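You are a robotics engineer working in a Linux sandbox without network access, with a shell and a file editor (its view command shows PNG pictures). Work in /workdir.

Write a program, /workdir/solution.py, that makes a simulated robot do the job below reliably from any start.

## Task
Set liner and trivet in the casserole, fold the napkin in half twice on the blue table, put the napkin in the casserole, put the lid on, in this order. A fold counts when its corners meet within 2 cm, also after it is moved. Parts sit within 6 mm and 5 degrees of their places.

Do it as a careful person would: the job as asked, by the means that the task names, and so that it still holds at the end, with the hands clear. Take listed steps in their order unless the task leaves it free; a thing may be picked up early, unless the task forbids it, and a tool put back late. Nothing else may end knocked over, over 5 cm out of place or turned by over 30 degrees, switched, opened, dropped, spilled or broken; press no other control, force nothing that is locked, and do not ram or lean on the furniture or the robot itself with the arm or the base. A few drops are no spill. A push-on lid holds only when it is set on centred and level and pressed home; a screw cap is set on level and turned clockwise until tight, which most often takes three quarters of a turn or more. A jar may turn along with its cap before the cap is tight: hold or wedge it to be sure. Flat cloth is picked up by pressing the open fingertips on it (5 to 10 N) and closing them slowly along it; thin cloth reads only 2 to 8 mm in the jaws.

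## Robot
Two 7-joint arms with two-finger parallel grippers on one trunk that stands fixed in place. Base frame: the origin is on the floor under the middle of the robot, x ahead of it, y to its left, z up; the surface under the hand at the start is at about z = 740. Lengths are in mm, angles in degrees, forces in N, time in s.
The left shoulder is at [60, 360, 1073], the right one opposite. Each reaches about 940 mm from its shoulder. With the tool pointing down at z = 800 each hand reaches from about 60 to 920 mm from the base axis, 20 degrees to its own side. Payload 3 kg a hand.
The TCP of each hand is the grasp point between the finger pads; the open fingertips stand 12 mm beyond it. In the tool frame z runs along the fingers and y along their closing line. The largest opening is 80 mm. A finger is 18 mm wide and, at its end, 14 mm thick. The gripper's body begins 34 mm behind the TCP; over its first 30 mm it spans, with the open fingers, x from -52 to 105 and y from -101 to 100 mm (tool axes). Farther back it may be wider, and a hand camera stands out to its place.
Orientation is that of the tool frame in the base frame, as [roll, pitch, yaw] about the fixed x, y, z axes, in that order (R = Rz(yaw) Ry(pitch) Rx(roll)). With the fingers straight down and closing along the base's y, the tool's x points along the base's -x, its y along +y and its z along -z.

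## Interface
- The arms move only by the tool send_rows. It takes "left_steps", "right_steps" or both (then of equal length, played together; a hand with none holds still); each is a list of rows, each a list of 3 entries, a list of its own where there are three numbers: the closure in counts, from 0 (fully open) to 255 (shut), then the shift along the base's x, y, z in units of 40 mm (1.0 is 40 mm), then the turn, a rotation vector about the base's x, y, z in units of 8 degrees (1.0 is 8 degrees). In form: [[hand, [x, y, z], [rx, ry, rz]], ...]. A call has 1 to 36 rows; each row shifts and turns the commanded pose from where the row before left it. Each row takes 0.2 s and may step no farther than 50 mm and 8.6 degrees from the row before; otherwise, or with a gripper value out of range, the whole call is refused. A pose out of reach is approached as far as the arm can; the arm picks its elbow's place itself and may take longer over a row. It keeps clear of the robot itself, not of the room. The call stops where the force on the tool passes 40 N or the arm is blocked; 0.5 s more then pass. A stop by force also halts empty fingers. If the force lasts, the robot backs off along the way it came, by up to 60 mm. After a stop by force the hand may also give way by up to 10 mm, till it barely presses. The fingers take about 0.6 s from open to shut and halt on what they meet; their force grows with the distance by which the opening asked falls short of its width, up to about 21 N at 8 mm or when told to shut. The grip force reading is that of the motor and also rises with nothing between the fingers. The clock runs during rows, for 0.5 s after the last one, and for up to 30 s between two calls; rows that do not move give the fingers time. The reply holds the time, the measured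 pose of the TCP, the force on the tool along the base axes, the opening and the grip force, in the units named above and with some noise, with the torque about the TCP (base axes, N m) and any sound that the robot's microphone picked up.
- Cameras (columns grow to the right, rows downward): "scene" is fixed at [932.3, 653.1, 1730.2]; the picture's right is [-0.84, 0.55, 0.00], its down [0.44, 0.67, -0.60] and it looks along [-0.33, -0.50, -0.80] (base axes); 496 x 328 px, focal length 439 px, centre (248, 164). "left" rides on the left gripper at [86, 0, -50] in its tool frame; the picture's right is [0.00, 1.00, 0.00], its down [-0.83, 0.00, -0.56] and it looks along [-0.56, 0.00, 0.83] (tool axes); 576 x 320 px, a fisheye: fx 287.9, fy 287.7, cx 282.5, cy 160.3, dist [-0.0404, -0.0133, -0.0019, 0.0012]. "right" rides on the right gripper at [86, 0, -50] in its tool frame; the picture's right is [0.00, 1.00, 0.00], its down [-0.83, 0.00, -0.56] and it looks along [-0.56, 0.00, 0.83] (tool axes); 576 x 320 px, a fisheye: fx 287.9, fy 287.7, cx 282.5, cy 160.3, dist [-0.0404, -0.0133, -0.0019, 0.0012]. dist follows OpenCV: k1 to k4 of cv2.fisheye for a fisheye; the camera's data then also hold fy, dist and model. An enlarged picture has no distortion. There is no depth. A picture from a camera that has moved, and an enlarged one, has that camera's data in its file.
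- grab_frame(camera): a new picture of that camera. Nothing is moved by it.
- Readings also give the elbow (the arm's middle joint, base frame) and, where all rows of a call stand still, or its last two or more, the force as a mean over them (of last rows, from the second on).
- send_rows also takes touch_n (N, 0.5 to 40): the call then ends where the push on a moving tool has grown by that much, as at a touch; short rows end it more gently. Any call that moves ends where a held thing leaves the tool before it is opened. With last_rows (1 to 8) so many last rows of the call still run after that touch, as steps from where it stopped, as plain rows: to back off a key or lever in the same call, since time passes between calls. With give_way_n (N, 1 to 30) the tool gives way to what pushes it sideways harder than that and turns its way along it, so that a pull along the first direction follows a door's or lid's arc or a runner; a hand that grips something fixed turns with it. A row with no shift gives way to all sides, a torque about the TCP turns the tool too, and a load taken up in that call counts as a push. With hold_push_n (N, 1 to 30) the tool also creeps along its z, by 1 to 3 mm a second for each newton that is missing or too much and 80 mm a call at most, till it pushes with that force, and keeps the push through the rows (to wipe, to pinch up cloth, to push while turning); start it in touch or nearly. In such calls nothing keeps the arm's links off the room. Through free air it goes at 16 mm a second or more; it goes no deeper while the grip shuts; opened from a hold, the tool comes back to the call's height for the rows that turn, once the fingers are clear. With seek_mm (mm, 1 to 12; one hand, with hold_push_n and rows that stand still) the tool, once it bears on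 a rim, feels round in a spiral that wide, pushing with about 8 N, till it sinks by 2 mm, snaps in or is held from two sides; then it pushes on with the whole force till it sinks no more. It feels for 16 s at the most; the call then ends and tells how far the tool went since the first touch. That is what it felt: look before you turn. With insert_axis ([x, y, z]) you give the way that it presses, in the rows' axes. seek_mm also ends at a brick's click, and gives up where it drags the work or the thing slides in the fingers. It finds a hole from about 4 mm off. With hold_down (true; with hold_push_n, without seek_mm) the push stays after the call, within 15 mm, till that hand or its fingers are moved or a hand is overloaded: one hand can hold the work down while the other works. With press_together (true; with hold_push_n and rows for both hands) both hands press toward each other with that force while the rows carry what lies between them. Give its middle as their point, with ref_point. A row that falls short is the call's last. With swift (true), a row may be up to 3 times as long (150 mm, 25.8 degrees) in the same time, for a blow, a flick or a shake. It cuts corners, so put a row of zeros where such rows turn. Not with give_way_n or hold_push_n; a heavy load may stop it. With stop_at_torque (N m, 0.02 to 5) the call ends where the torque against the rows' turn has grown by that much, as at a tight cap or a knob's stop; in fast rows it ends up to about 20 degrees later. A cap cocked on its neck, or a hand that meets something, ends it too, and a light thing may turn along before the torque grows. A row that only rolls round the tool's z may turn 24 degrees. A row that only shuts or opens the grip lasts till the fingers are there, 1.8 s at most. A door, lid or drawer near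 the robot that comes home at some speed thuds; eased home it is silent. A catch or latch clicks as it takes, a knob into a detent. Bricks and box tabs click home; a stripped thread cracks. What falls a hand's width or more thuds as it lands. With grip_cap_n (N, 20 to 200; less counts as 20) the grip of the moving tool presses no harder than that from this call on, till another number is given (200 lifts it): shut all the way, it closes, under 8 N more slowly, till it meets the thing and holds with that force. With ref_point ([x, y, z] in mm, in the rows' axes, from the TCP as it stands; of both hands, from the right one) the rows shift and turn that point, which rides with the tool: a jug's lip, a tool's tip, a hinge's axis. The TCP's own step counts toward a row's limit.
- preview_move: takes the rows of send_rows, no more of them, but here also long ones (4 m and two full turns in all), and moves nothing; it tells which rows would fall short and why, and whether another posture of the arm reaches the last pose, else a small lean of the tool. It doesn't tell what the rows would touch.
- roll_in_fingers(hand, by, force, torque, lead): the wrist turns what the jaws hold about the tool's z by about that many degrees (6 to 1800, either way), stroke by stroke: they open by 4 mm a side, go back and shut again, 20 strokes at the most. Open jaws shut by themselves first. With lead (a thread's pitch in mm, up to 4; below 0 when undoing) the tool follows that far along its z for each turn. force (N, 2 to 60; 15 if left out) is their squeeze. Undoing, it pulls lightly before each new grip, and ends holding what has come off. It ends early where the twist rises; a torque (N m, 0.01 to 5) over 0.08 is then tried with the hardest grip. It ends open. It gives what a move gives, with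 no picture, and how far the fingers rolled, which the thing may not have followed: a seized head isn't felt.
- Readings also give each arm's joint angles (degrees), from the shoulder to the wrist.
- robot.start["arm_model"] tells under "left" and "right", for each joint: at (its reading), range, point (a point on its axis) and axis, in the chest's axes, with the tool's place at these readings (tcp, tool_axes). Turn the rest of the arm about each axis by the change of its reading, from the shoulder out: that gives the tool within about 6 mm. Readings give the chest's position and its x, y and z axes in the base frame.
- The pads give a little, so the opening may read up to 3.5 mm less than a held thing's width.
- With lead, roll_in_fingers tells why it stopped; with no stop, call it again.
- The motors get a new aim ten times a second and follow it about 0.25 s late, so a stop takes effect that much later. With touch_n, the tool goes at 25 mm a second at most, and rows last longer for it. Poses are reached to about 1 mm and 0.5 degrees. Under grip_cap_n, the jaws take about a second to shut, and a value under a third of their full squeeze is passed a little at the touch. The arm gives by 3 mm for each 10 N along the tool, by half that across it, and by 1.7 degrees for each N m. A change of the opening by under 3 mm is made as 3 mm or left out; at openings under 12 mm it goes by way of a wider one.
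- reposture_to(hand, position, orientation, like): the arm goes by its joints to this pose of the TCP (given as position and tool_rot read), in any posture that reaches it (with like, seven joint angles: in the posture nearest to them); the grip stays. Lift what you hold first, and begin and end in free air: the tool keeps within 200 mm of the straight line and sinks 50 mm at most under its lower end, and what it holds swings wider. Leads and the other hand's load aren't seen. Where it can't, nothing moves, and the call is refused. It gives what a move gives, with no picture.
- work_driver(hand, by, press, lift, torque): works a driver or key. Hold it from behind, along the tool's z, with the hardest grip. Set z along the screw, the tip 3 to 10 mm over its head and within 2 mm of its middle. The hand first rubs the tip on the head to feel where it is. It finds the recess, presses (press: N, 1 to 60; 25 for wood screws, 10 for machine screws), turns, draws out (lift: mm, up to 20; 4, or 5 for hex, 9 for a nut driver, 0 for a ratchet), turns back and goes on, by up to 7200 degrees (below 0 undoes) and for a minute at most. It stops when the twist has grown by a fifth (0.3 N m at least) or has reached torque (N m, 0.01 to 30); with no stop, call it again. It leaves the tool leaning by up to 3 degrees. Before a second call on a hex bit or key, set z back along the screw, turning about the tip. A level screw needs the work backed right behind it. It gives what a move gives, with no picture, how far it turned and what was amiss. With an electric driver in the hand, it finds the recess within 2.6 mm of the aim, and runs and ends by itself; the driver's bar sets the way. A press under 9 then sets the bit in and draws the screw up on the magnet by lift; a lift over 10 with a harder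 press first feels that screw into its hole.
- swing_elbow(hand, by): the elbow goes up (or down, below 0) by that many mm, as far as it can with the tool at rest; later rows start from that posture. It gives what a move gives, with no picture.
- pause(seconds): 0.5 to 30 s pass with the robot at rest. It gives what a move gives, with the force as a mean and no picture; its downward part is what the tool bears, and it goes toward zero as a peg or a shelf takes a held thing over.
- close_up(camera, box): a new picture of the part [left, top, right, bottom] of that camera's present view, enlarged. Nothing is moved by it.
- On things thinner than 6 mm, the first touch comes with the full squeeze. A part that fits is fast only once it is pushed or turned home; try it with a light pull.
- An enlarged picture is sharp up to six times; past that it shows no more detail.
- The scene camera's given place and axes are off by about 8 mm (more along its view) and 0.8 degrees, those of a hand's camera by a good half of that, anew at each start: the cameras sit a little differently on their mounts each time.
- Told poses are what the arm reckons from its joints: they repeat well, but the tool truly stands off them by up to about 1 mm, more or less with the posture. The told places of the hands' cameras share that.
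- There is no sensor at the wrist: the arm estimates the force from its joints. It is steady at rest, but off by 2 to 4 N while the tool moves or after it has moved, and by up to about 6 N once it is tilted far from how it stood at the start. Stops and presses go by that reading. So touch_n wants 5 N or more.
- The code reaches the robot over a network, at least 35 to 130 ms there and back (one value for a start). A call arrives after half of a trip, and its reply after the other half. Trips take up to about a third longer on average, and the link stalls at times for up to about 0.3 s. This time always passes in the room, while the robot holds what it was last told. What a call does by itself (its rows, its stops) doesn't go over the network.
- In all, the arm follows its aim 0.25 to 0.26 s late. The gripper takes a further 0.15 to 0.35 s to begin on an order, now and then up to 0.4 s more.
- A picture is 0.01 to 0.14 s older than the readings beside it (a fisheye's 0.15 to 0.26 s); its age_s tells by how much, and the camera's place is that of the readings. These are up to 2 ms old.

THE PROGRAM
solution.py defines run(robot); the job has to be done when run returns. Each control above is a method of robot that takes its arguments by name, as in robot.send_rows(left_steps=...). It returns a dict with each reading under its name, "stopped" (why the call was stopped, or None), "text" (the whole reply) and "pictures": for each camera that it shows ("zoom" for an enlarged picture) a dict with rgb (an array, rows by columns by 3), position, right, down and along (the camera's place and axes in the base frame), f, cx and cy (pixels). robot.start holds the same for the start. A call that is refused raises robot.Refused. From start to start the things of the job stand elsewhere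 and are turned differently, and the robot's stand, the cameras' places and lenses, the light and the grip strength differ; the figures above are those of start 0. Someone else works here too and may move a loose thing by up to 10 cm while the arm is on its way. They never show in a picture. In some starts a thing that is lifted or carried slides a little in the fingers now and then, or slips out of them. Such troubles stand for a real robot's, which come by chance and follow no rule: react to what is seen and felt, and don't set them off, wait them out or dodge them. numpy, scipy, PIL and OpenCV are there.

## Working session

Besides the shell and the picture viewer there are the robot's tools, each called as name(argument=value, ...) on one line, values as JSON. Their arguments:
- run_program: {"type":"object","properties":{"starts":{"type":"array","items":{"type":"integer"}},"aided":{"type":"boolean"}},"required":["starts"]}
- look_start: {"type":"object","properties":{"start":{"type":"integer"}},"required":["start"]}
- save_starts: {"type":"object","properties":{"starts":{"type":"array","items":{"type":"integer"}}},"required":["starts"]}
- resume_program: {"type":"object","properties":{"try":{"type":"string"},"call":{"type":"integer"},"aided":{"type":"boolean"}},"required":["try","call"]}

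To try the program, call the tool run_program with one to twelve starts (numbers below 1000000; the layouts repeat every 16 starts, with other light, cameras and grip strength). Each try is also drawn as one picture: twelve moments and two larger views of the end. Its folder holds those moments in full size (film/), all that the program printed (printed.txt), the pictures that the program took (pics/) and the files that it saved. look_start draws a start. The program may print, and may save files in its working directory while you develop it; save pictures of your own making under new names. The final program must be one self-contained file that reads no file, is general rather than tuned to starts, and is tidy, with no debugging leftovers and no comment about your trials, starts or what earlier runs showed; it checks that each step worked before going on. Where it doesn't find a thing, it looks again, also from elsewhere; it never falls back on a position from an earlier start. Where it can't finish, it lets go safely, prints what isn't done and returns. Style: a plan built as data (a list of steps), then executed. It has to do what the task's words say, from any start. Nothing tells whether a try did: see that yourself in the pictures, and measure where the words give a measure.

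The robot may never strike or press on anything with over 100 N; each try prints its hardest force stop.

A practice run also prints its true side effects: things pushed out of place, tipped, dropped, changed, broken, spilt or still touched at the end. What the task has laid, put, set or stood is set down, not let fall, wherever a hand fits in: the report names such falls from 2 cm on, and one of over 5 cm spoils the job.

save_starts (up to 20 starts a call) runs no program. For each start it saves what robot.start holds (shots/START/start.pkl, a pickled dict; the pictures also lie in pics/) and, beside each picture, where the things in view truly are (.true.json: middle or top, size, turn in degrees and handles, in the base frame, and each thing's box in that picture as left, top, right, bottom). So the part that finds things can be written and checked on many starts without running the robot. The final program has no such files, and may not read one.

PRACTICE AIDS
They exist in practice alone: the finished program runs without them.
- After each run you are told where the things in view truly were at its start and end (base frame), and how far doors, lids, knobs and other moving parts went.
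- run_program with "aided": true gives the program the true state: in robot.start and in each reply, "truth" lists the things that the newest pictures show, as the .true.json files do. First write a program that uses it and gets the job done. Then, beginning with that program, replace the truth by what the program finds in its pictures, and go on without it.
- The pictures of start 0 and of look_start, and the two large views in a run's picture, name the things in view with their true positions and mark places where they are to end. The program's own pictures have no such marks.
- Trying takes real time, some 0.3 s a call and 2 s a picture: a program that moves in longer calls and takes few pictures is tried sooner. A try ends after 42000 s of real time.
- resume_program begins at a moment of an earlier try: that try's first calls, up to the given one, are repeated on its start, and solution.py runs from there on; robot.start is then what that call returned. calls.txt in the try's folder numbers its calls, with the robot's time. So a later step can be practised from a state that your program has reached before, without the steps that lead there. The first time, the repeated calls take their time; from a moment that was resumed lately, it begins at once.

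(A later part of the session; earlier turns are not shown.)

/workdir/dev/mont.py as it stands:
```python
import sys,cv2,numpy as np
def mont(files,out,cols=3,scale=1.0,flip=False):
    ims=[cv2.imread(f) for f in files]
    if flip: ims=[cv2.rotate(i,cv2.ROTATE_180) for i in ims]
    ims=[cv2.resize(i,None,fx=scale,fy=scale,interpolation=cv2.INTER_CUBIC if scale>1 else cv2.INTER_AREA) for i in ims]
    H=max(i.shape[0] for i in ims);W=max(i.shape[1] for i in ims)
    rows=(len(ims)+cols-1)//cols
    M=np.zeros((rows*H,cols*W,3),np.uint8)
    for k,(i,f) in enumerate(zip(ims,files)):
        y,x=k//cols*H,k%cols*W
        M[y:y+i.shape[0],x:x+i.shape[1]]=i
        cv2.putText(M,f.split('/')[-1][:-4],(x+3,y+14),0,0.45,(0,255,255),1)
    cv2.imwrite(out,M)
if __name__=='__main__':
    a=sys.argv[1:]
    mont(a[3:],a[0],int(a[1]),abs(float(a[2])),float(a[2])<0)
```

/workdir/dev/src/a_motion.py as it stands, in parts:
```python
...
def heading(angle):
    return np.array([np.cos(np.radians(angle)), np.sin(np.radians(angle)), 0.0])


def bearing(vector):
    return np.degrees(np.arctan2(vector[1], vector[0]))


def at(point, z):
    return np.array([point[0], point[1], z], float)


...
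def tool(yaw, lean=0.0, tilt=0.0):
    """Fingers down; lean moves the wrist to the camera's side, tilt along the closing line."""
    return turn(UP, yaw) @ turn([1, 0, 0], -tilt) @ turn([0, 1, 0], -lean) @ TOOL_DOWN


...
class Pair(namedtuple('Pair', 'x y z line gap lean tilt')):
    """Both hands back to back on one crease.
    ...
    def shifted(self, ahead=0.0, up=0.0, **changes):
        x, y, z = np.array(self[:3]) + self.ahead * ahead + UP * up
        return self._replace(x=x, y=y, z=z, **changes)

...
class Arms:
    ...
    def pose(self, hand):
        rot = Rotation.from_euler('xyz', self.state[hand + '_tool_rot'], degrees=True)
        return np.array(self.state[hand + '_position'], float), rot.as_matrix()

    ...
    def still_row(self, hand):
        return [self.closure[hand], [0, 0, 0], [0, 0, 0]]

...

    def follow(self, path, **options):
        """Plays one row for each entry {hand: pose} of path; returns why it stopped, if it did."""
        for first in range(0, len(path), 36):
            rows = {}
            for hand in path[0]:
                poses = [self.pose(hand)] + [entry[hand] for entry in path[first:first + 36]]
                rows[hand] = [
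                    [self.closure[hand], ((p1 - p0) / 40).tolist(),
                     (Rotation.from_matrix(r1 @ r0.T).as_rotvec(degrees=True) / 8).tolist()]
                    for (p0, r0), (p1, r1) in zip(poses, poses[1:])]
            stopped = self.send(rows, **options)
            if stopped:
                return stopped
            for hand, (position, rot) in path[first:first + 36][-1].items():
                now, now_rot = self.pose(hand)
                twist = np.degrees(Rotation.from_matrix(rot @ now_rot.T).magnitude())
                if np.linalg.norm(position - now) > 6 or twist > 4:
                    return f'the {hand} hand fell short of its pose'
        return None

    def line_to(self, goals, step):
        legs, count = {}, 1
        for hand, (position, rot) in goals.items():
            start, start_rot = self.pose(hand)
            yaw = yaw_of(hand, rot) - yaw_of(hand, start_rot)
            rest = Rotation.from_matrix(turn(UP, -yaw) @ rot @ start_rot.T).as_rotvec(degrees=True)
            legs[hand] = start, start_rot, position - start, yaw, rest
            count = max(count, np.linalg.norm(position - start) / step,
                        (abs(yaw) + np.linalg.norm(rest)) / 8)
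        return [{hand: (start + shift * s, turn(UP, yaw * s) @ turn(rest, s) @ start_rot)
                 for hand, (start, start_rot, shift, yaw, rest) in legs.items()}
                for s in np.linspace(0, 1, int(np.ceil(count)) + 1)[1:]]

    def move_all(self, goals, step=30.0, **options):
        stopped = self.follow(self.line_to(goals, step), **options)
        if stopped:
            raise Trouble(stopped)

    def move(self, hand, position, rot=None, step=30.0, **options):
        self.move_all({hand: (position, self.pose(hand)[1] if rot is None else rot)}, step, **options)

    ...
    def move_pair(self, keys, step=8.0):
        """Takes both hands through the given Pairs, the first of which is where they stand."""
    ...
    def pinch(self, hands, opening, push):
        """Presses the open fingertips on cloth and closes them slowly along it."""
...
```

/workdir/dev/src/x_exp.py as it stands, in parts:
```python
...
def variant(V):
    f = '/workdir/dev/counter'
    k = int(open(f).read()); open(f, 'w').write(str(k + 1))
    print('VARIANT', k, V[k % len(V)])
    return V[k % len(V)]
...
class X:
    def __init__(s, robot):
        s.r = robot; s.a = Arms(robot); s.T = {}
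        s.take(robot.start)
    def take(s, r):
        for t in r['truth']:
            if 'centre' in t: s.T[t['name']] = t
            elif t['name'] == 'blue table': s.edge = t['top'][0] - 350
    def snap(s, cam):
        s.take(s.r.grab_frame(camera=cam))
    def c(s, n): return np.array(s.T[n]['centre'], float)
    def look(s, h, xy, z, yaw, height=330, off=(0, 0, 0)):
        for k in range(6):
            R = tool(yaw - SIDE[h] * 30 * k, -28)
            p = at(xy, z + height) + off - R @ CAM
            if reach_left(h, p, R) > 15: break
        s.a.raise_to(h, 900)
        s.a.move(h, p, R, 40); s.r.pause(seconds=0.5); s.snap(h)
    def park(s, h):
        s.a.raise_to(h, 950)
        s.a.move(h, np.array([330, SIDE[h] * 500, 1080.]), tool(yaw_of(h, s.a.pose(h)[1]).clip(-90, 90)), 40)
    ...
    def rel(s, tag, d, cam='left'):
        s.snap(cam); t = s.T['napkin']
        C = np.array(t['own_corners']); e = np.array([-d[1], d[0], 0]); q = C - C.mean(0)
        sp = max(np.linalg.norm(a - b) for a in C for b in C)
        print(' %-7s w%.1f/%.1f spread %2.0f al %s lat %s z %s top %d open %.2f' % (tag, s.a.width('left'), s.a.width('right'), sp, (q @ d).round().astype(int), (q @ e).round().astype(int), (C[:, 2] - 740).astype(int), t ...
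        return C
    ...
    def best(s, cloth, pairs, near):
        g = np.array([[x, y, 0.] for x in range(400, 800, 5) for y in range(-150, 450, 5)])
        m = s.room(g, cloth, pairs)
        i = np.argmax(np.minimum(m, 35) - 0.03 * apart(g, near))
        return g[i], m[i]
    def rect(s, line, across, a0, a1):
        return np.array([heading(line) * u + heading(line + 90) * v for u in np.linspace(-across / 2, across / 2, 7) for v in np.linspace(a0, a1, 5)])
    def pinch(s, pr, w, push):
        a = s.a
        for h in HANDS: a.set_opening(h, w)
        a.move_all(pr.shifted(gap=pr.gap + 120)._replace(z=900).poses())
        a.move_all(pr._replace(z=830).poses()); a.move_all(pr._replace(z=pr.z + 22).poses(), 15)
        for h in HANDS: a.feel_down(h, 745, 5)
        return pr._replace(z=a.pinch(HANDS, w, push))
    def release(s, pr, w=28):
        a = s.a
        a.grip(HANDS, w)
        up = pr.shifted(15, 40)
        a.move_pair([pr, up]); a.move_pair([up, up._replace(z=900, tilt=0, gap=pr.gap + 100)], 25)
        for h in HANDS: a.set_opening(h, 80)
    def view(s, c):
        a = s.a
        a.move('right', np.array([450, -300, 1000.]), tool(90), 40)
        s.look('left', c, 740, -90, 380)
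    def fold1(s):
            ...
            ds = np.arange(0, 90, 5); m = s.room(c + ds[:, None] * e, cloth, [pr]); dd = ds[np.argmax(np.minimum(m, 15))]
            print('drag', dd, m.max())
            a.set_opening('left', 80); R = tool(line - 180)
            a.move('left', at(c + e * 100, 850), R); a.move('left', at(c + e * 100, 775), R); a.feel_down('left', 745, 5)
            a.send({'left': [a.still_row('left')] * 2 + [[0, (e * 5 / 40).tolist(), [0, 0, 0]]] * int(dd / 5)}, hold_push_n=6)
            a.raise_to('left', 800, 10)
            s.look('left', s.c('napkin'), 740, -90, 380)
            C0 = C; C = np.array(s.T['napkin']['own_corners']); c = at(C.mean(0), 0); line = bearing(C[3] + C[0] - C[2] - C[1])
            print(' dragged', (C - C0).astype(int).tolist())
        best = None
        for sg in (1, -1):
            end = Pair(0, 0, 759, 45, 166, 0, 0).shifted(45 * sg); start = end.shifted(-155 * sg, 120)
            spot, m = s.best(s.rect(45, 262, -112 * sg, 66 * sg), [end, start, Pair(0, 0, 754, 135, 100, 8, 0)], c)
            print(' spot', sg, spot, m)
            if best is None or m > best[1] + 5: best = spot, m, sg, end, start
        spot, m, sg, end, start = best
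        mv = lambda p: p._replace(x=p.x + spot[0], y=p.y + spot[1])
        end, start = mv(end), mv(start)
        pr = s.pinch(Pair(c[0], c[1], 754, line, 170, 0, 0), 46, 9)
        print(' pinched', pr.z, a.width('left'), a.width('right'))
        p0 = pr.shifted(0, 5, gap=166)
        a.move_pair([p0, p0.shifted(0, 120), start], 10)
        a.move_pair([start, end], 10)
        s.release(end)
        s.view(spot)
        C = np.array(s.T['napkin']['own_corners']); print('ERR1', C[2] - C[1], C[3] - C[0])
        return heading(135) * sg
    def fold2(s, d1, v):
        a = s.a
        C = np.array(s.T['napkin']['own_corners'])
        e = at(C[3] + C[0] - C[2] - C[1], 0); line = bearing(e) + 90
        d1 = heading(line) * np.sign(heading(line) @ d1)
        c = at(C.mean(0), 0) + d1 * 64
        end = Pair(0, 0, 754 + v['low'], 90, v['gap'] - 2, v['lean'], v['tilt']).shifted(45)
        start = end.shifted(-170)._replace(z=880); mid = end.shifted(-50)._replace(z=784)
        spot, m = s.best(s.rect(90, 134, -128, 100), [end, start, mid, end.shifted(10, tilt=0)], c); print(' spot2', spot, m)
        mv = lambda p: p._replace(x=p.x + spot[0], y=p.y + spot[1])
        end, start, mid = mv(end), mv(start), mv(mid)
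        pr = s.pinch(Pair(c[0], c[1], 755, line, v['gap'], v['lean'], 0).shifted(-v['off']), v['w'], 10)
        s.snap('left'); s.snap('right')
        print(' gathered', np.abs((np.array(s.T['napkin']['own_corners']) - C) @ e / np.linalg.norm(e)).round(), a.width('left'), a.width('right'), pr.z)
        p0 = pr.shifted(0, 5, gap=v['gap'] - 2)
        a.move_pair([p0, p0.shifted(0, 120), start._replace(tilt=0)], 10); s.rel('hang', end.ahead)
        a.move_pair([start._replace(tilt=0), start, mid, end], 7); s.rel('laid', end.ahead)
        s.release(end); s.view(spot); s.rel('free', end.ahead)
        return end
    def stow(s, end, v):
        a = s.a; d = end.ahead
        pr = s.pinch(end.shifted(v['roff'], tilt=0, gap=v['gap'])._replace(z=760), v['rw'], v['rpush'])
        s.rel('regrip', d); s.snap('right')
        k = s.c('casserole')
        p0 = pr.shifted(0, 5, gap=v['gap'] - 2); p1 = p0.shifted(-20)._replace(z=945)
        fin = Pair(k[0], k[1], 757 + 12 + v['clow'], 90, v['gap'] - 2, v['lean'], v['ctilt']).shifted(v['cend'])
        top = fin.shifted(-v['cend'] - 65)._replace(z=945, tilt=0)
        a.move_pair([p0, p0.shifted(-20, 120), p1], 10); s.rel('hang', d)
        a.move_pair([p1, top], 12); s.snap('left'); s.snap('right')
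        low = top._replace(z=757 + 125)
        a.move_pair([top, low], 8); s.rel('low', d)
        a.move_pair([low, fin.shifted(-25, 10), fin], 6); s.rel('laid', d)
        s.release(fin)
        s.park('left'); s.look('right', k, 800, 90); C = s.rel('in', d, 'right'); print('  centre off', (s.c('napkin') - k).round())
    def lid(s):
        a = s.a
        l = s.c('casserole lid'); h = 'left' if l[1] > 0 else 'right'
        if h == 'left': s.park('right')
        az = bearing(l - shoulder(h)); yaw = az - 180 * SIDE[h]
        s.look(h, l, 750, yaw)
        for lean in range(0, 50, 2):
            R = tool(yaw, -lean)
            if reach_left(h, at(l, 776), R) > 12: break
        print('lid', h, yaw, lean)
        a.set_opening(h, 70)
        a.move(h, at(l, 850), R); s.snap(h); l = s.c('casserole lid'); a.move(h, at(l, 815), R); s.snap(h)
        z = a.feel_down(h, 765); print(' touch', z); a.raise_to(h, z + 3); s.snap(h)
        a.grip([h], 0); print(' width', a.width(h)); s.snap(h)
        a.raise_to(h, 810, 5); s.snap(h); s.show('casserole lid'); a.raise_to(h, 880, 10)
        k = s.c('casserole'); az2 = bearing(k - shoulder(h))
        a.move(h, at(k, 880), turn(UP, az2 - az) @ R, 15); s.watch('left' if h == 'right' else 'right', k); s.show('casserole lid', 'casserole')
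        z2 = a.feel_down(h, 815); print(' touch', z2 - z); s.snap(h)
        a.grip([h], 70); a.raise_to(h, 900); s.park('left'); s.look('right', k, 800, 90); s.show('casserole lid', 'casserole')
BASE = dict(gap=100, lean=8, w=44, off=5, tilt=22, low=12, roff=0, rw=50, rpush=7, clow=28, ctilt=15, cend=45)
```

run_program(starts=[8,24], aided=true)

```text
start 8: the program ran to its end; ended at 115 s after 127 calls; force stops 0; side effects: none; picture: runs/018_start8/film.png
truly, at the start (base frame, mm): casserole middle [494.0, -245.0, 768.0], turned -91.0 degrees; steel liner middle [493.0, -565.0, 767.0], turned -121.0 degrees; steel trivet middle [643.0, 386.0, 750.0], turned 94.0 degrees; napkin middle [482.0, 34.0, 741.0], its own corners [[349.0, 157.0, 741.0], [363.0, -101.0, 742.0], [615.0, -90.0, 743.0], [607.0, 168.0, 742.0]], 100% lying open; blue table top [700.0, -100.0, 740.0], turned -90.0 degrees; casserole top [494.0, -245.0, 756.0], turned -91.0 degrees; casserole lid middle [822.0, 41.0, 763.0], turned 1.0 degrees
truly, at the end (base frame, mm): casserole middle [494.0, -245.0, 768.0], turned -91.0 degrees; steel liner middle [493.0, -565.0, 767.0], turned -121.0 degrees; steel trivet middle [643.0, 386.0, 750.0], turned 94.0 degrees; napkin middle [482.0, 34.0, 741.0], its own corners [[349.0, 157.0, 741.0], [363.0, -101.0, 742.0], [615.0, -90.0, 743.0], [607.0, 168.0, 742.0]], 100% lying open; blue table top [700.0, -100.0, 740.0], turned -90.0 degrees; casserole top [494.0, -245.0, 756.0], turned -91.0 degrees; casserole lid middle [822.0, 41.0, 763.0], turned 1.0 degrees
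VARIANT 0 [(520, 130), (500, -220)]
(520, 130) 8 [(30, 88, ''), (45, 88, ''), (60, 88, ''), (90, 88, ''), (105, 88, ''), (120, 89, ''), (135, 89, '')]
(520, 130) 15 [(135, 80, ''), (120, 79, ''), (30, 80, ''), (20, 80, '')]
(500, -220) 8 [(60, 88, ''), (90, 88, ''), (105, 88, '')]
(500, -220) 15 []
left hand would fall short: row 1 (row 1: the arm would meet the other arm; short by 49.0 mm and 0.0 degrees; no clear posture reaches the last pose from here; it does with the tool turned by [-4.0, 14.0, -2.0] degrees about the base axes)

start 24: the program ran to its end; ended at 122 s after 126 calls; force stops 0; side effects: none; picture: runs/018_start24/film.png
truly, at the start (base frame, mm): casserole middle [494.0, -245.0, 768.0], turned -91.0 degrees; steel liner middle [493.0, -565.0, 767.0], turned -121.0 degrees; steel trivet middle [643.0, 386.0, 750.0], turned 94.0 degrees; napkin middle [482.0, 34.0, 741.0], its own corners [[349.0, 157.0, 741.0], [363.0, -101.0, 742.0], [615.0, -90.0, 743.0], [607.0, 168.0, 742.0]], 100% lying open; blue table top [700.0, -100.0, 740.0], turned -90.0 degrees; casserole top [494.0, -245.0, 756.0], turned -91.0 degrees; casserole lid middle [822.0, 41.0, 763.0], turned 1.0 degrees
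truly, at the end (base frame, mm): casserole middle [494.0, -245.0, 768.0], turned -91.0 degrees; steel liner middle [493.0, -565.0, 767.0], turned -121.0 degrees; steel trivet middle [643.0, 386.0, 750.0], turned 94.0 degrees; napkin middle [482.0, 34.0, 741.0], its own corners [[349.0, 157.0, 741.0], [363.0, -101.0, 742.0], [615.0, -90.0, 743.0], [607.0, 168.0, 742.0]], 100% lying open; blue table top [700.0, -100.0, 740.0], turned -90.0 degrees; casserole top [494.0, -245.0, 756.0], turned -91.0 degrees; casserole lid middle [822.0, 41.0, 763.0], turned 1.0 degrees
VARIANT 1 [(580, 225), (600, -70)]
(580, 225) 8 [(30, 100, ''), (45, 89, ''), (60, 88, ''), (90, 88, ''), (105, 88, ''), (120, 88, ''), (135, 88, '')]
(580, 225) 15 [(135, 80, ''), (120, 79, ''), (30, 81, ''), (20, 79, '')]
(600, -70) 8 [(60, 89, ''), (90, 89, ''), (105, 88, '')]
(600, -70) 15 []
left hand would fall short: row 1 (row 1: the arm would meet the other arm; short by 21.0 mm and 0.0 degrees; another posture of the arm reaches the last pose)
```

```bash
cd /workdir/dev/src; python3 - <<'EOF'
s=open('a_motion.py').read()
a=s.index("    def follow("); b=s.index("    def line_to(")
s=s[:a]+'''    def miss(self, entry):
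        """How far the hands are from the poses of entry, a degree counting as 1.5 mm."""
        misses = []
        for hand, (position, rot) in entry.items():
            now, now_rot = self.pose(hand)
            twist = np.degrees(Rotation.from_matrix(rot @ now_rot.T).magnitude())
            misses += [np.linalg.norm(position - now), 1.5 * twist]
        return max(misses)

    def rows_through(self, path):
        rows = {}
        for hand in path[0]:
            poses = [self.pose(hand)] + [entry[hand] for entry in path]
            rows[hand] = []
            for (p0, r0), (p1, r1) in zip(poses, poses[1:]):
                spin = Rotation.from_matrix(r1 @ r0.T).as_rotvec(degrees=True)
                count = int(max(np.linalg.norm(p1 - p0) / 49, np.linalg.norm(spin) / 8.5)) + 1
                row = [self.closure[hand], ((p1 - p0) / 40 / count).tolist(), (spin / 8 / count).tolist()]
                rows[hand] += [row] * count
        length = max(map(len, rows.values()))
        return {hand: (r + [self.still_row(hand)] * length)[:min(length, 36)] for hand, r in rows.items()}

    def follow(self, path, **options):
        """Plays the entries {hand: pose} of path, one a row; returns why it stopped, if it did."""
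        shortfalls = 0
        while path:
            part = path[:34]
            stopped = self.send(self.rows_through(part), **options)
            if stopped:
                return stopped
            misses = [self.miss(entry) for entry in part]
            if misses[-1] < 4.5:
                path = path[34:]
                continue
            shortfalls += 1
            if shortfalls > 4:
                return 'a hand cannot get to its pose'
            path = path[min(np.argmin(misses), len(part) - 1):]
        return None

'''+s[b:]
open('a_motion.py','w').write(s)
s=open('x_exp.py').read()
s=s.replace("""        s.take(robot.start)
""","""        s.take(robot.start)
        send = s.a.send
        def logged(rows, **o):
            st = send(rows, **o); t = s.a.state
            if st and 'changed by as much' not in st: print('   STOP t', t['t'], st[:90], o, t['left_contact_force'], t['right_contact_force'])
            for line in t['text'].split('\\n'):
                if 'out of reach' in line: print('   SHORT t', t['t'], line[:5], line[58:150])
            return st
        s.a.send = logged
""")
s=s.replace("a.move_all(pr._replace(z=830).poses()); a.move_all(pr._replace(z=pr.z + 22).poses(), 15)","a.move_pair([pr._replace(gap=pr.gap + 120, z=900), pr._replace(z=830), pr._replace(z=pr.z + 22)], 14)")
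s=s.replace("""        a.move_pair([p0, p0.shifted(0, 120), start._replace(tilt=0)], 10); s.rel('hang', end.ahead)
        a.move_pair([start._replace(tilt=0), start, mid, end], 7); s.rel('laid', end.ahead)""","""        a.move_pair([p0, p0.shifted(0, 120), start], 10); s.rel('hang', end.ahead)
        a.move_pair([start, mid, end], 7); s.rel('laid', end.ahead)""")
open('x_exp.py','w').write(s)
EOF
cat > x_run.py <<'EOF'
def run(robot):
    x = X(robot); v = dict(BASE, **variant([dict(w=44, off=0), dict(w=54, off=5), dict(w=54, off=0), dict(w=44, off=5)]))
    x.snap('scene'); x.snap('left')
    try:
        end = x.fold2(heading(135), v)
        x.stow(end, v)
        x.lid()
    except Trouble as e:
        import traceback; traceback.print_exc(limit=2); print('TROUBLE', e)
EOF
cat a_motion.py x_exp.py x_run.py > /workdir/solution.py; echo 0 > ../counter; grep -n grab /workdir/runs/017_start7/calls.txt | tail -4
```

```text
96:96 151.2 s grab_frame
113:113 199.6 s grab_frame
122:122 217.8 s grab_frame
123:123 218.0 s grab_frame
```

resume_program(try="017_start3", call=113, aided=true)

```text
start 3: the program ran to its end; ended at 287 s after 43 calls; force stops 1, the hardest at 40 N; side effects: roti cloth is still touched; picture: runs/019_start3/film.png
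truly, at the start (base frame, mm): casserole middle [482.0, -195.0, 768.0], turned -89.0 degrees; steel liner middle [469.0, -516.0, 767.0], turned 132.0 degrees; steel trivet middle [603.0, 375.0, 750.0], turned 15.0 degrees; napkin middle [520.0, 88.0, 741.0], its own corners [[384.0, 208.0, 741.0], [405.0, -50.0, 743.0], [656.0, -33.0, 743.0], [642.0, 225.0, 742.0]], 100% lying open; blue table top [700.0, -50.0, 740.0], turned -90.0 degrees; casserole top [482.0, -195.0, 756.0], turned -89.0 degrees; casserole lid middle [850.0, -39.0, 763.0], turned 21.0 degrees
truly, at the end (base frame, mm): casserole middle [481.0, -195.0, 768.0], turned -89.0 degrees; steel liner middle [482.0, -195.0, 775.0], turned 128.0 degrees; steel trivet middle [482.0, -193.0, 762.0], turned 15.0 degrees; napkin middle [510.0, -197.0, 785.0], its own corners [[557.0, -260.0, 767.0], [544.0, -200.0, 757.0], [462.0, -210.0, 761.0], [533.0, -278.0, 757.0]], 19% lying open; blue table top [700.0, -50.0, 740.0], turned -90.0 degrees; casserole top [481.0, -195.0, 756.0], turned -89.0 degrees; casserole lid middle [850.0, -39.0, 763.0], turned 21.0 degrees
VARIANT 0 {'w': 44, 'off': 0}
 spot2 [515. 135.   0.] 48.57197639336715
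   SHORT t 206.8 left  row 4 (row 4: the arm would meet the other arm; short by 10.0 mm and 0.0 degrees)
 gathered [19. 15. 16. 19.] 2.6 5.2 755.3
 hang    w2.6/3.3 spread 17 al [-1  1  6 -7] lat [-6 -2  1  6] z [ 9  9 11 19] top 141 open 0.06
 laid    w2.6/3.3 spread 10 al [-2 -2  2  2] lat [-3 -3  0  5] z [5 2 1 5] top 27 open 0.25
 free    w79.9/79.9 spread  9 al [-3 -2  3  1] lat [-3 -2  0  5] z [5 2 1 5] top 21 open 0.27
 regrip  w5.2/9.6 spread 19 al [-5 -4  0  9] lat [-4 -4  0  8] z [5 2 1 5] top 23 open 0.24
 hang    w2.6/9.6 spread 63 al [ -6   8   9 -10] lat [  7 -21  -7  21] z [ 80  61  68 104] top 206 open 0.08
 low     w2.6/9.6 spread 60 al [-16   2  28 -14] lat [  8 -30  -2  23] z [17 17 17 40] top 143 open 0.09
   SHORT t 283.6 left  row 9 (row 9: the arm would meet the other arm; short by 4.0 mm and 0.0 degrees)
   SHORT t 285.2 left  row 5 (row 5: the arm would meet the other arm; short by 4.0 mm and 0.0 degrees)
   STOP t 286.8 stopped in row 4 (left hand): the arm was blocked (arm near the other arm); the commanded  {} [1.9, 0.2, 0.0] [-1.4, -0.2, 1.3]
Traceback (most recent call last):
  File "solution.py", line 441, in run
    x.stow(end, v)
    ~~~~~~^^^^^^^^
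  File "solution.py", line 413, in stow
    a.move_pair([low, fin.shifted(-25, 10), fin], 6); s.rel('laid', d)
    ~~~~~~~~~~~^^^^^^^^^^^^^^^^^^^^^^^^^^^^^^^^^^^^^
<run_path>.Trouble: stopped in row 4 (left hand): the arm was blocked (arm near the other arm); the commanded pose is now the measured one
TROUBLE stopped in row 4 (left hand): the arm was blocked (arm near the other arm); the commanded pose is now the measured one
```

resume_program(try="017_start7", call=112, aided=true)

```text
start 7: the program ran to its end; ended at 335 s after 66 calls; force stops 0; side effects: none; picture: runs/020_start7/film.png
truly, at the start (base frame, mm): casserole middle [624.0, -67.0, 768.0], turned -89.0 degrees; steel liner middle [652.0, -337.0, 767.0], turned -5.0 degrees; steel trivet middle [688.0, 542.0, 750.0], turned 50.0 degrees; napkin middle [620.0, 238.0, 741.0], its own corners [[484.0, 358.0, 741.0], [505.0, 100.0, 743.0], [756.0, 117.0, 743.0], [742.0, 375.0, 742.0]], 100% lying open; blue table top [800.0, 100.0, 740.0], turned -90.0 degrees; casserole top [624.0, -67.0, 756.0], turned -89.0 degrees; casserole lid middle [902.0, 143.0, 763.0], turned 88.0 degrees
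truly, at the end (base frame, mm): casserole middle [624.0, -67.0, 768.0], turned -90.0 degrees; steel liner middle [625.0, -66.0, 775.0], turned -8.0 degrees; steel trivet middle [626.0, -65.0, 762.0], turned 53.0 degrees; napkin middle [612.0, -60.0, 761.0], its own corners [[696.0, -75.0, 757.0], [647.0, -50.0, 757.0], [669.0, -139.0, 757.0], [650.0, -139.0, 759.0]], 30% lying open; blue table top [800.0, 100.0, 740.0], turned -90.0 degrees; casserole lid middle [904.0, 151.0, 763.0], turned 88.0 degrees
VARIANT 1 {'w': 54, 'off': 5}
 spot2 [570. 240.   0.] 31.608047062662877
 gathered [18. 18. 20. 19.] 9.7 9.4 754.55
 hang    w8.3/2.3 spread 109 al [  2  36  -4 -34] lat [-19 -46  33  32] z [ 1  1 17 34] top 143 open 0.11
 laid    w8.3/2.3 spread 90 al [-31  14   5  12] lat [-18 -53  37  35] z [1 0 1 4] top 28 open 0.28
 free    w79.6/79.9 spread 92 al [-30  15   4  11] lat [-18 -54  37  34] z [1 0 1 4] top 29 open 0.31
 regrip  w2.9/2.5 spread 89 al [-29  19  -4  13] lat [-25 -49  37  38] z [1 1 1 3] top 32 open 0.24
 hang    w2.9/2.5 spread 106 al [-6 24 -9 -9] lat [-24 -50  40  34] z [ 70  60  89 115] top 216 open 0.08
 low     w2.9/2.5 spread 97 al [ -5  25  -4 -17] lat [-26 -46  38  34] z [17 17 25 52] top 156 open 0.09
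 laid    w2.9/2.5 spread 91 al [-31  18  -4  17] lat [-27 -49  39  38] z [17 17 17 19] top 70 open 0.24
 in      w79.9/79.9 spread 92 al [-30  19  -4  15] lat [-26 -51  38  38] z [17 17 17 19] top 41 open 0.30
  centre off [-12.   7.  -7.]
lid left -194.4517704274726 34
 touch 774.1
 width 37.4
  TRUE casserole lid [902.0, 143.0, 796.0] tilt 0
   STOP t 334.5 stopped in row 5 (left hand): the held thing left the tool; the commanded pose is now the  {} [-0.4, 0.8, -0.6] [0.1, 1.1, -0.4]
Traceback (most recent call last):
  File "solution.py", line 442, in run
    x.lid()
    ~~~~~^^
  File "solution.py", line 430, in lid
    a.raise_to(h, 810, 5); s.snap(h); s.show('casserole lid'); a.raise_to(h, 880, 10)
                                                               ~~~~~~~~~~^^^^^^^^^^^^
<run_path>.Trouble: stopped in row 5 (left hand): the held thing left the tool; the commanded pose is now the measured one
TROUBLE stopped in row 5 (left hand): the held thing left the tool; the commanded pose is now the measured one
```

```bash
cd /workdir; ls runs/019_start3/pics/*.png runs/020_start7/pics/*.png | xargs -n1 basename | tr '\n' ' '; ls -la --time-style=full-iso runs/019_start3/pics/*.png runs/020_start7/pics/*.png runs/01[678]*/film.png runs/01[678]*/solution.py | awk '{print substr($7,1,8), $9}' | sed 's/runs.//' | tr '\n' ' '
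```

```text
140_left.png 141_scene.png 142_left.png 152_left.png 153_right.png 156_left.png 158_left.png 166_left.png 167_left.png 177_left.png 178_right.png 180_left.png 182_left.png 183_right.png 185_left.png 140_scene.png 141_left.png 150_left.png 151_right.png 154_left.png 156_left.png 164_left.png 165_left.png 175_left.png 176_right.png 178_left.png 180_left.png 181_right.png 184_left.png 186_left.png 195_right.png 196_right.png 200_left.png 203_left.png 205_left.png 208_left.png 210_left.png 212_left.png 00:00:00 016_start3/film.png 04:11:09 016_start3/solution.py 00:00:00 016_start7/film.png 04:11:09 016_start7/solution.py 00:00:00 017_start3/film.png 04:17:30 017_start3/solution.py 00:00:00 017_start7/film.png 04:17:32 017_start7/solution.py 00:00:00 018_start24/film.png 04:27:06 018_start24/solution.py 00:00:00 018_start8/film.png 04:27:04 018_start8/solution.py 00:00:00 019_start3/pics/140_left.png 00:00:00 019_start3/pics/141_scene.png 00:00:00 019_start3/pics/142_left.png 00:00:00 019_start3/pics/152_left.png 00:00:00 019_start3/pics/153_right.png 00:00:00 019_start3/pics/156_left.png 00:00:00 019_start3/pics/158_left.png 00:00:00 019_start3/pics/166_left.png 00:00:00 019_start3/pics/167_left.png 00:00:00 019_start3/pics/177_left.png 00:00:00 019_start3/pics/178_right.png 00:00:00 019_start3/pics/180_left.png 00:00:00 019_start3/pics/182_left.png 00:00:00 019_start3/pics/183_right.png 00:00:00 019_start3/pics/185_left.png 00:00:00 020_start7/pics/140_scene.png 00:00:00 020_start7/pics/141_left.png 00:00:00 020_start7/pics/150_left.png 00:00:00 020_start7/pics/151_right.png 00:00:00 020_start7/pics/154_left.png 00:00:00 020_start7/pics/156_left.png 00:00:00 020_start7/pics/164_left.png 00:00:00 020_start7/pics/165_left.png 00:00:00 020_start7/pics/175_left.png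 00:00:00 020_start7/pics/176_right.png 00:00:00 020_start7/pics/178_left.png 00:00:00 020_start7/pics/180_left.png 00:00:00 020_start7/pics/181_right.png 00:00:00 020_start7/pics/184_left.png 00:00:00 020_start7/pics/186_left.png 00:00:00 020_start7/pics/195_right.png 00:00:00 020_start7/pics/196_right.png 00:00:00 020_start7/pics/200_left.png 00:00:00 020_start7/pics/203_left.png 00:00:00 020_start7/pics/205_left.png 00:00:00 020_start7/pics/208_left.png 00:00:00 020_start7/pics/210_left.png 00:00:00 020_start7/pics/212_left.png 
```

```bash
cd /workdir; a=runs/019_start3/pics; b=runs/020_start7/pics; python3 dev/mont.py dev/m.png 3 -1 $a/167_left.png $a/177_left.png $a/178_right.png $b/150_left.png $b/151_right.png $b/154_left.png $b/196_right.png $b/200_left.png $b/205_left.png $b/208_left.png $b/210_left.png $b/212_left.png; nproc; uptime
```

```text
2
 04:55:50 up  2:24,  0 users,  load average: 0.00, 0.00, 0.00
```

View /workdir/dev/m.png

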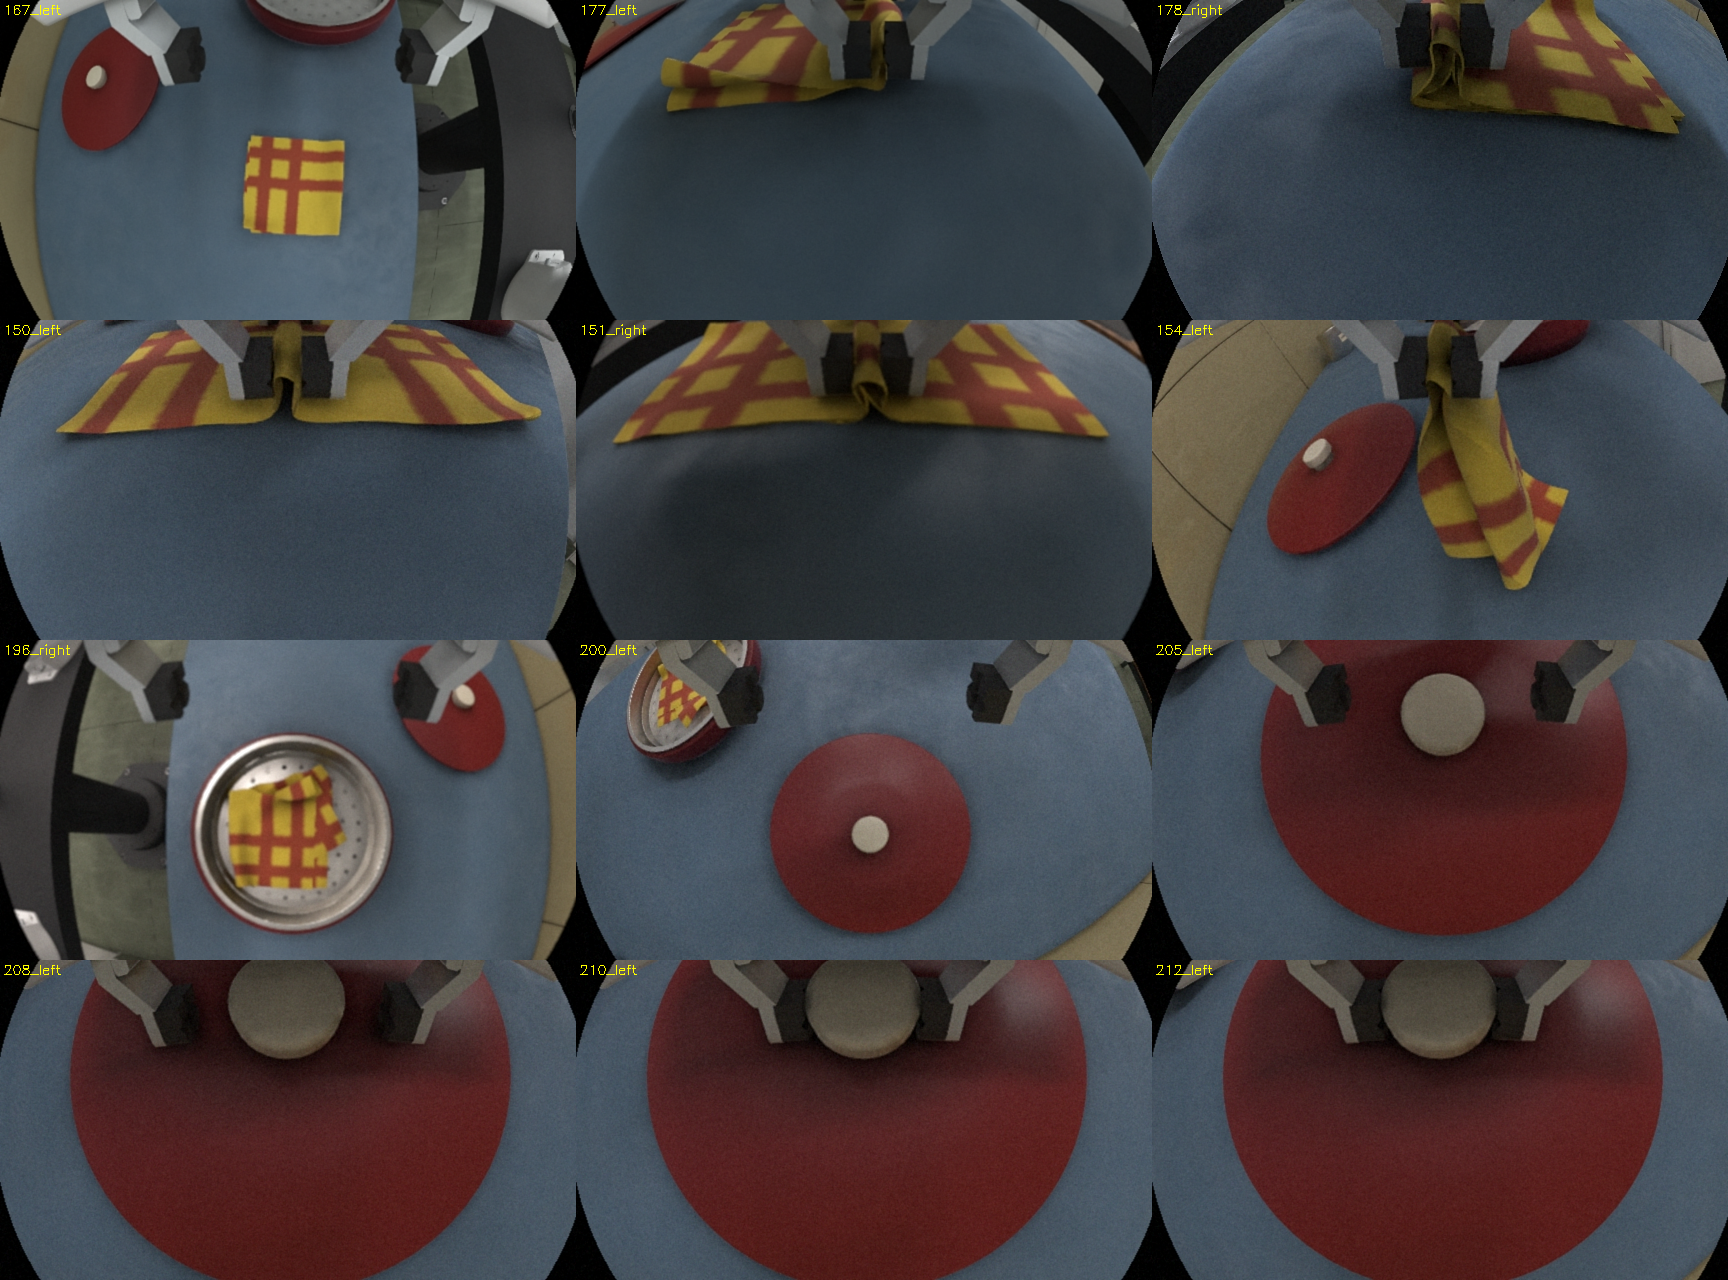

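```bash
cd /workdir/dev/src; python3 - <<'EOF'
s=open('x_exp.py').read()
a=s.index("    def stow("); b=s.index("    def lid(")
s=s[:a]+'''    def stow(s, end, v):
        a = s.a; d = end.ahead; floor = v['floor']
        t = s.T['napkin']; K = np.array(t['corners']); C = np.array(t['own_corners'])
        ax = [at(K[1] - K[0], 0), at(K[2] - K[1], 0)]; u = max(ax, key=lambda q: abs(q @ d) / np.linalg.norm(q)); u = u / np.linalg.norm(u) * np.sign(u @ d)
        line = bearing(u) - 90; line = (line + 90) % 360 - 90; c = K.mean(0); L = np.ptp(K @ u)
        print(' square', round(L), round(np.ptp(K @ heading(line))), 'apex from release', round((c - np.array(end[:3])) @ u + L / 2))
        base = Pair(c[0], c[1], 760, line, v['gap'], v['lean'], 0)
        if v['mode'] == 'crease': sg = 1; pr = base.shifted(L / 2 + v['a'] - v['rw'] / 2); hang = 112; fin_at = 45
        else: sg = -1; pr = base.shifted((C @ u).max() - c @ u + v['a']); hang = 130 - v['a'] - v['rw'] / 2; fin_at = hang - 62 + 8
        pr = s.pinch(pr, v['rw'], v['rpush'])
        C2 = s.rel('regrip', d); s.snap('right'); print('   moved', ((C2 - C) @ u).round(), pr.z)
        k = s.c('casserole')
        p0 = pr.shifted(0, 5, gap=v['gap'] - 2); p1 = p0.shifted(-20 * sg)._replace(z=floor + 45 + 12 + hang + 20)
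        mid = Pair(k[0], k[1], floor + 12 + v['clow'], 72, v['gap'] - 2, v['lean'], 0)
        fin = mid.shifted(sg * fin_at, tilt=sg * v['ctilt'])
        top = mid.shifted(-sg * 68)._replace(z=p1.z)
        a.move_pair([p0, p0.shifted(-20 * sg, hang), p1], 10); s.rel('hang', d); s.snap('right')
        a.move_pair([p1, top], 15)
        low = top._replace(z=floor + 12 + hang + 2)
        a.move_pair([top, low, fin.shifted(-25 * sg, 10), fin], 7); s.rel('laid', mid.ahead); s.snap('right')
        s.release(fin, sg)
        s.park('left'); s.look('right', k, 800, 90); C = s.rel('in', mid.ahead, 'right'); print('  centre off', round((s.c('napkin') - k) @ mid.ahead * sg))
'''+s[b:]
s=s.replace("def release(s, pr, w=28):","def release(s, pr, sg=1, w=28):").replace("up = pr.shifted(15, 40)","up = pr.shifted(15 * sg, 40)").replace("s.release(end)\n        s.view(spot)\n        C =","s.release(end, sg)\n        s.view(spot)\n        C =")
s=s.replace("end = Pair(0, 0, 754 + v['low'], 90,","end = Pair(0, 0, 754 + v['low'], 80,").replace("s.best(s.rect(90, 134","s.best(s.rect(80, 134")
s=s.replace("BASE = dict(gap=100, lean=8, w=44, off=5,","BASE = dict(floor=748, gap=100, lean=8, w=44, off=0,")
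s=s.replace("print(' spot', sg, spot, m)","pass").replace("; print(' spot2', spot, m)","").replace("print(' dragged', (C - C0).astype(int).tolist())","")
open('x_exp.py','w').write(s)
EOF
cat > x_run.py <<'EOF'
def run(robot):
    t0 = time.time()
    x = X(robot); v = dict(BASE, **variant([dict(mode='hem', a=30, rw=44, rpush=10, clow=18, ctilt=0), dict(mode='crease', a=6, rw=40, rpush=8, clow=28, ctilt=15),
        dict(mode='hem', a=34, rw=54, rpush=10, clow=18, ctilt=0), dict(mode='hem', a=30, rw=44, rpush=13, clow=18, ctilt=0)]))
    x.snap('scene')
    try:
        x.a.move('right', np.array([450, -300, 1000.]), tool(90), 40)
        d1 = x.fold1(); print('real', round(time.time() - t0), x.a.state['t'])
        end = x.fold2(d1, v); print('real', round(time.time() - t0), x.a.state['t'])
        x.stow(end, v); print('real', round(time.time() - t0), x.a.state['t'])
    except Trouble as e:
        import traceback; print(traceback.format_exc().split('\n')[1:7:3], 'TROUBLE', e)
EOF
cat a_motion.py x_exp.py x_run.py > /workdir/solution.py; echo 0 > ../counter; python3 -c "import runpy; runpy.run_path('/workdir/solution.py')"
```

```text
(no output)
```

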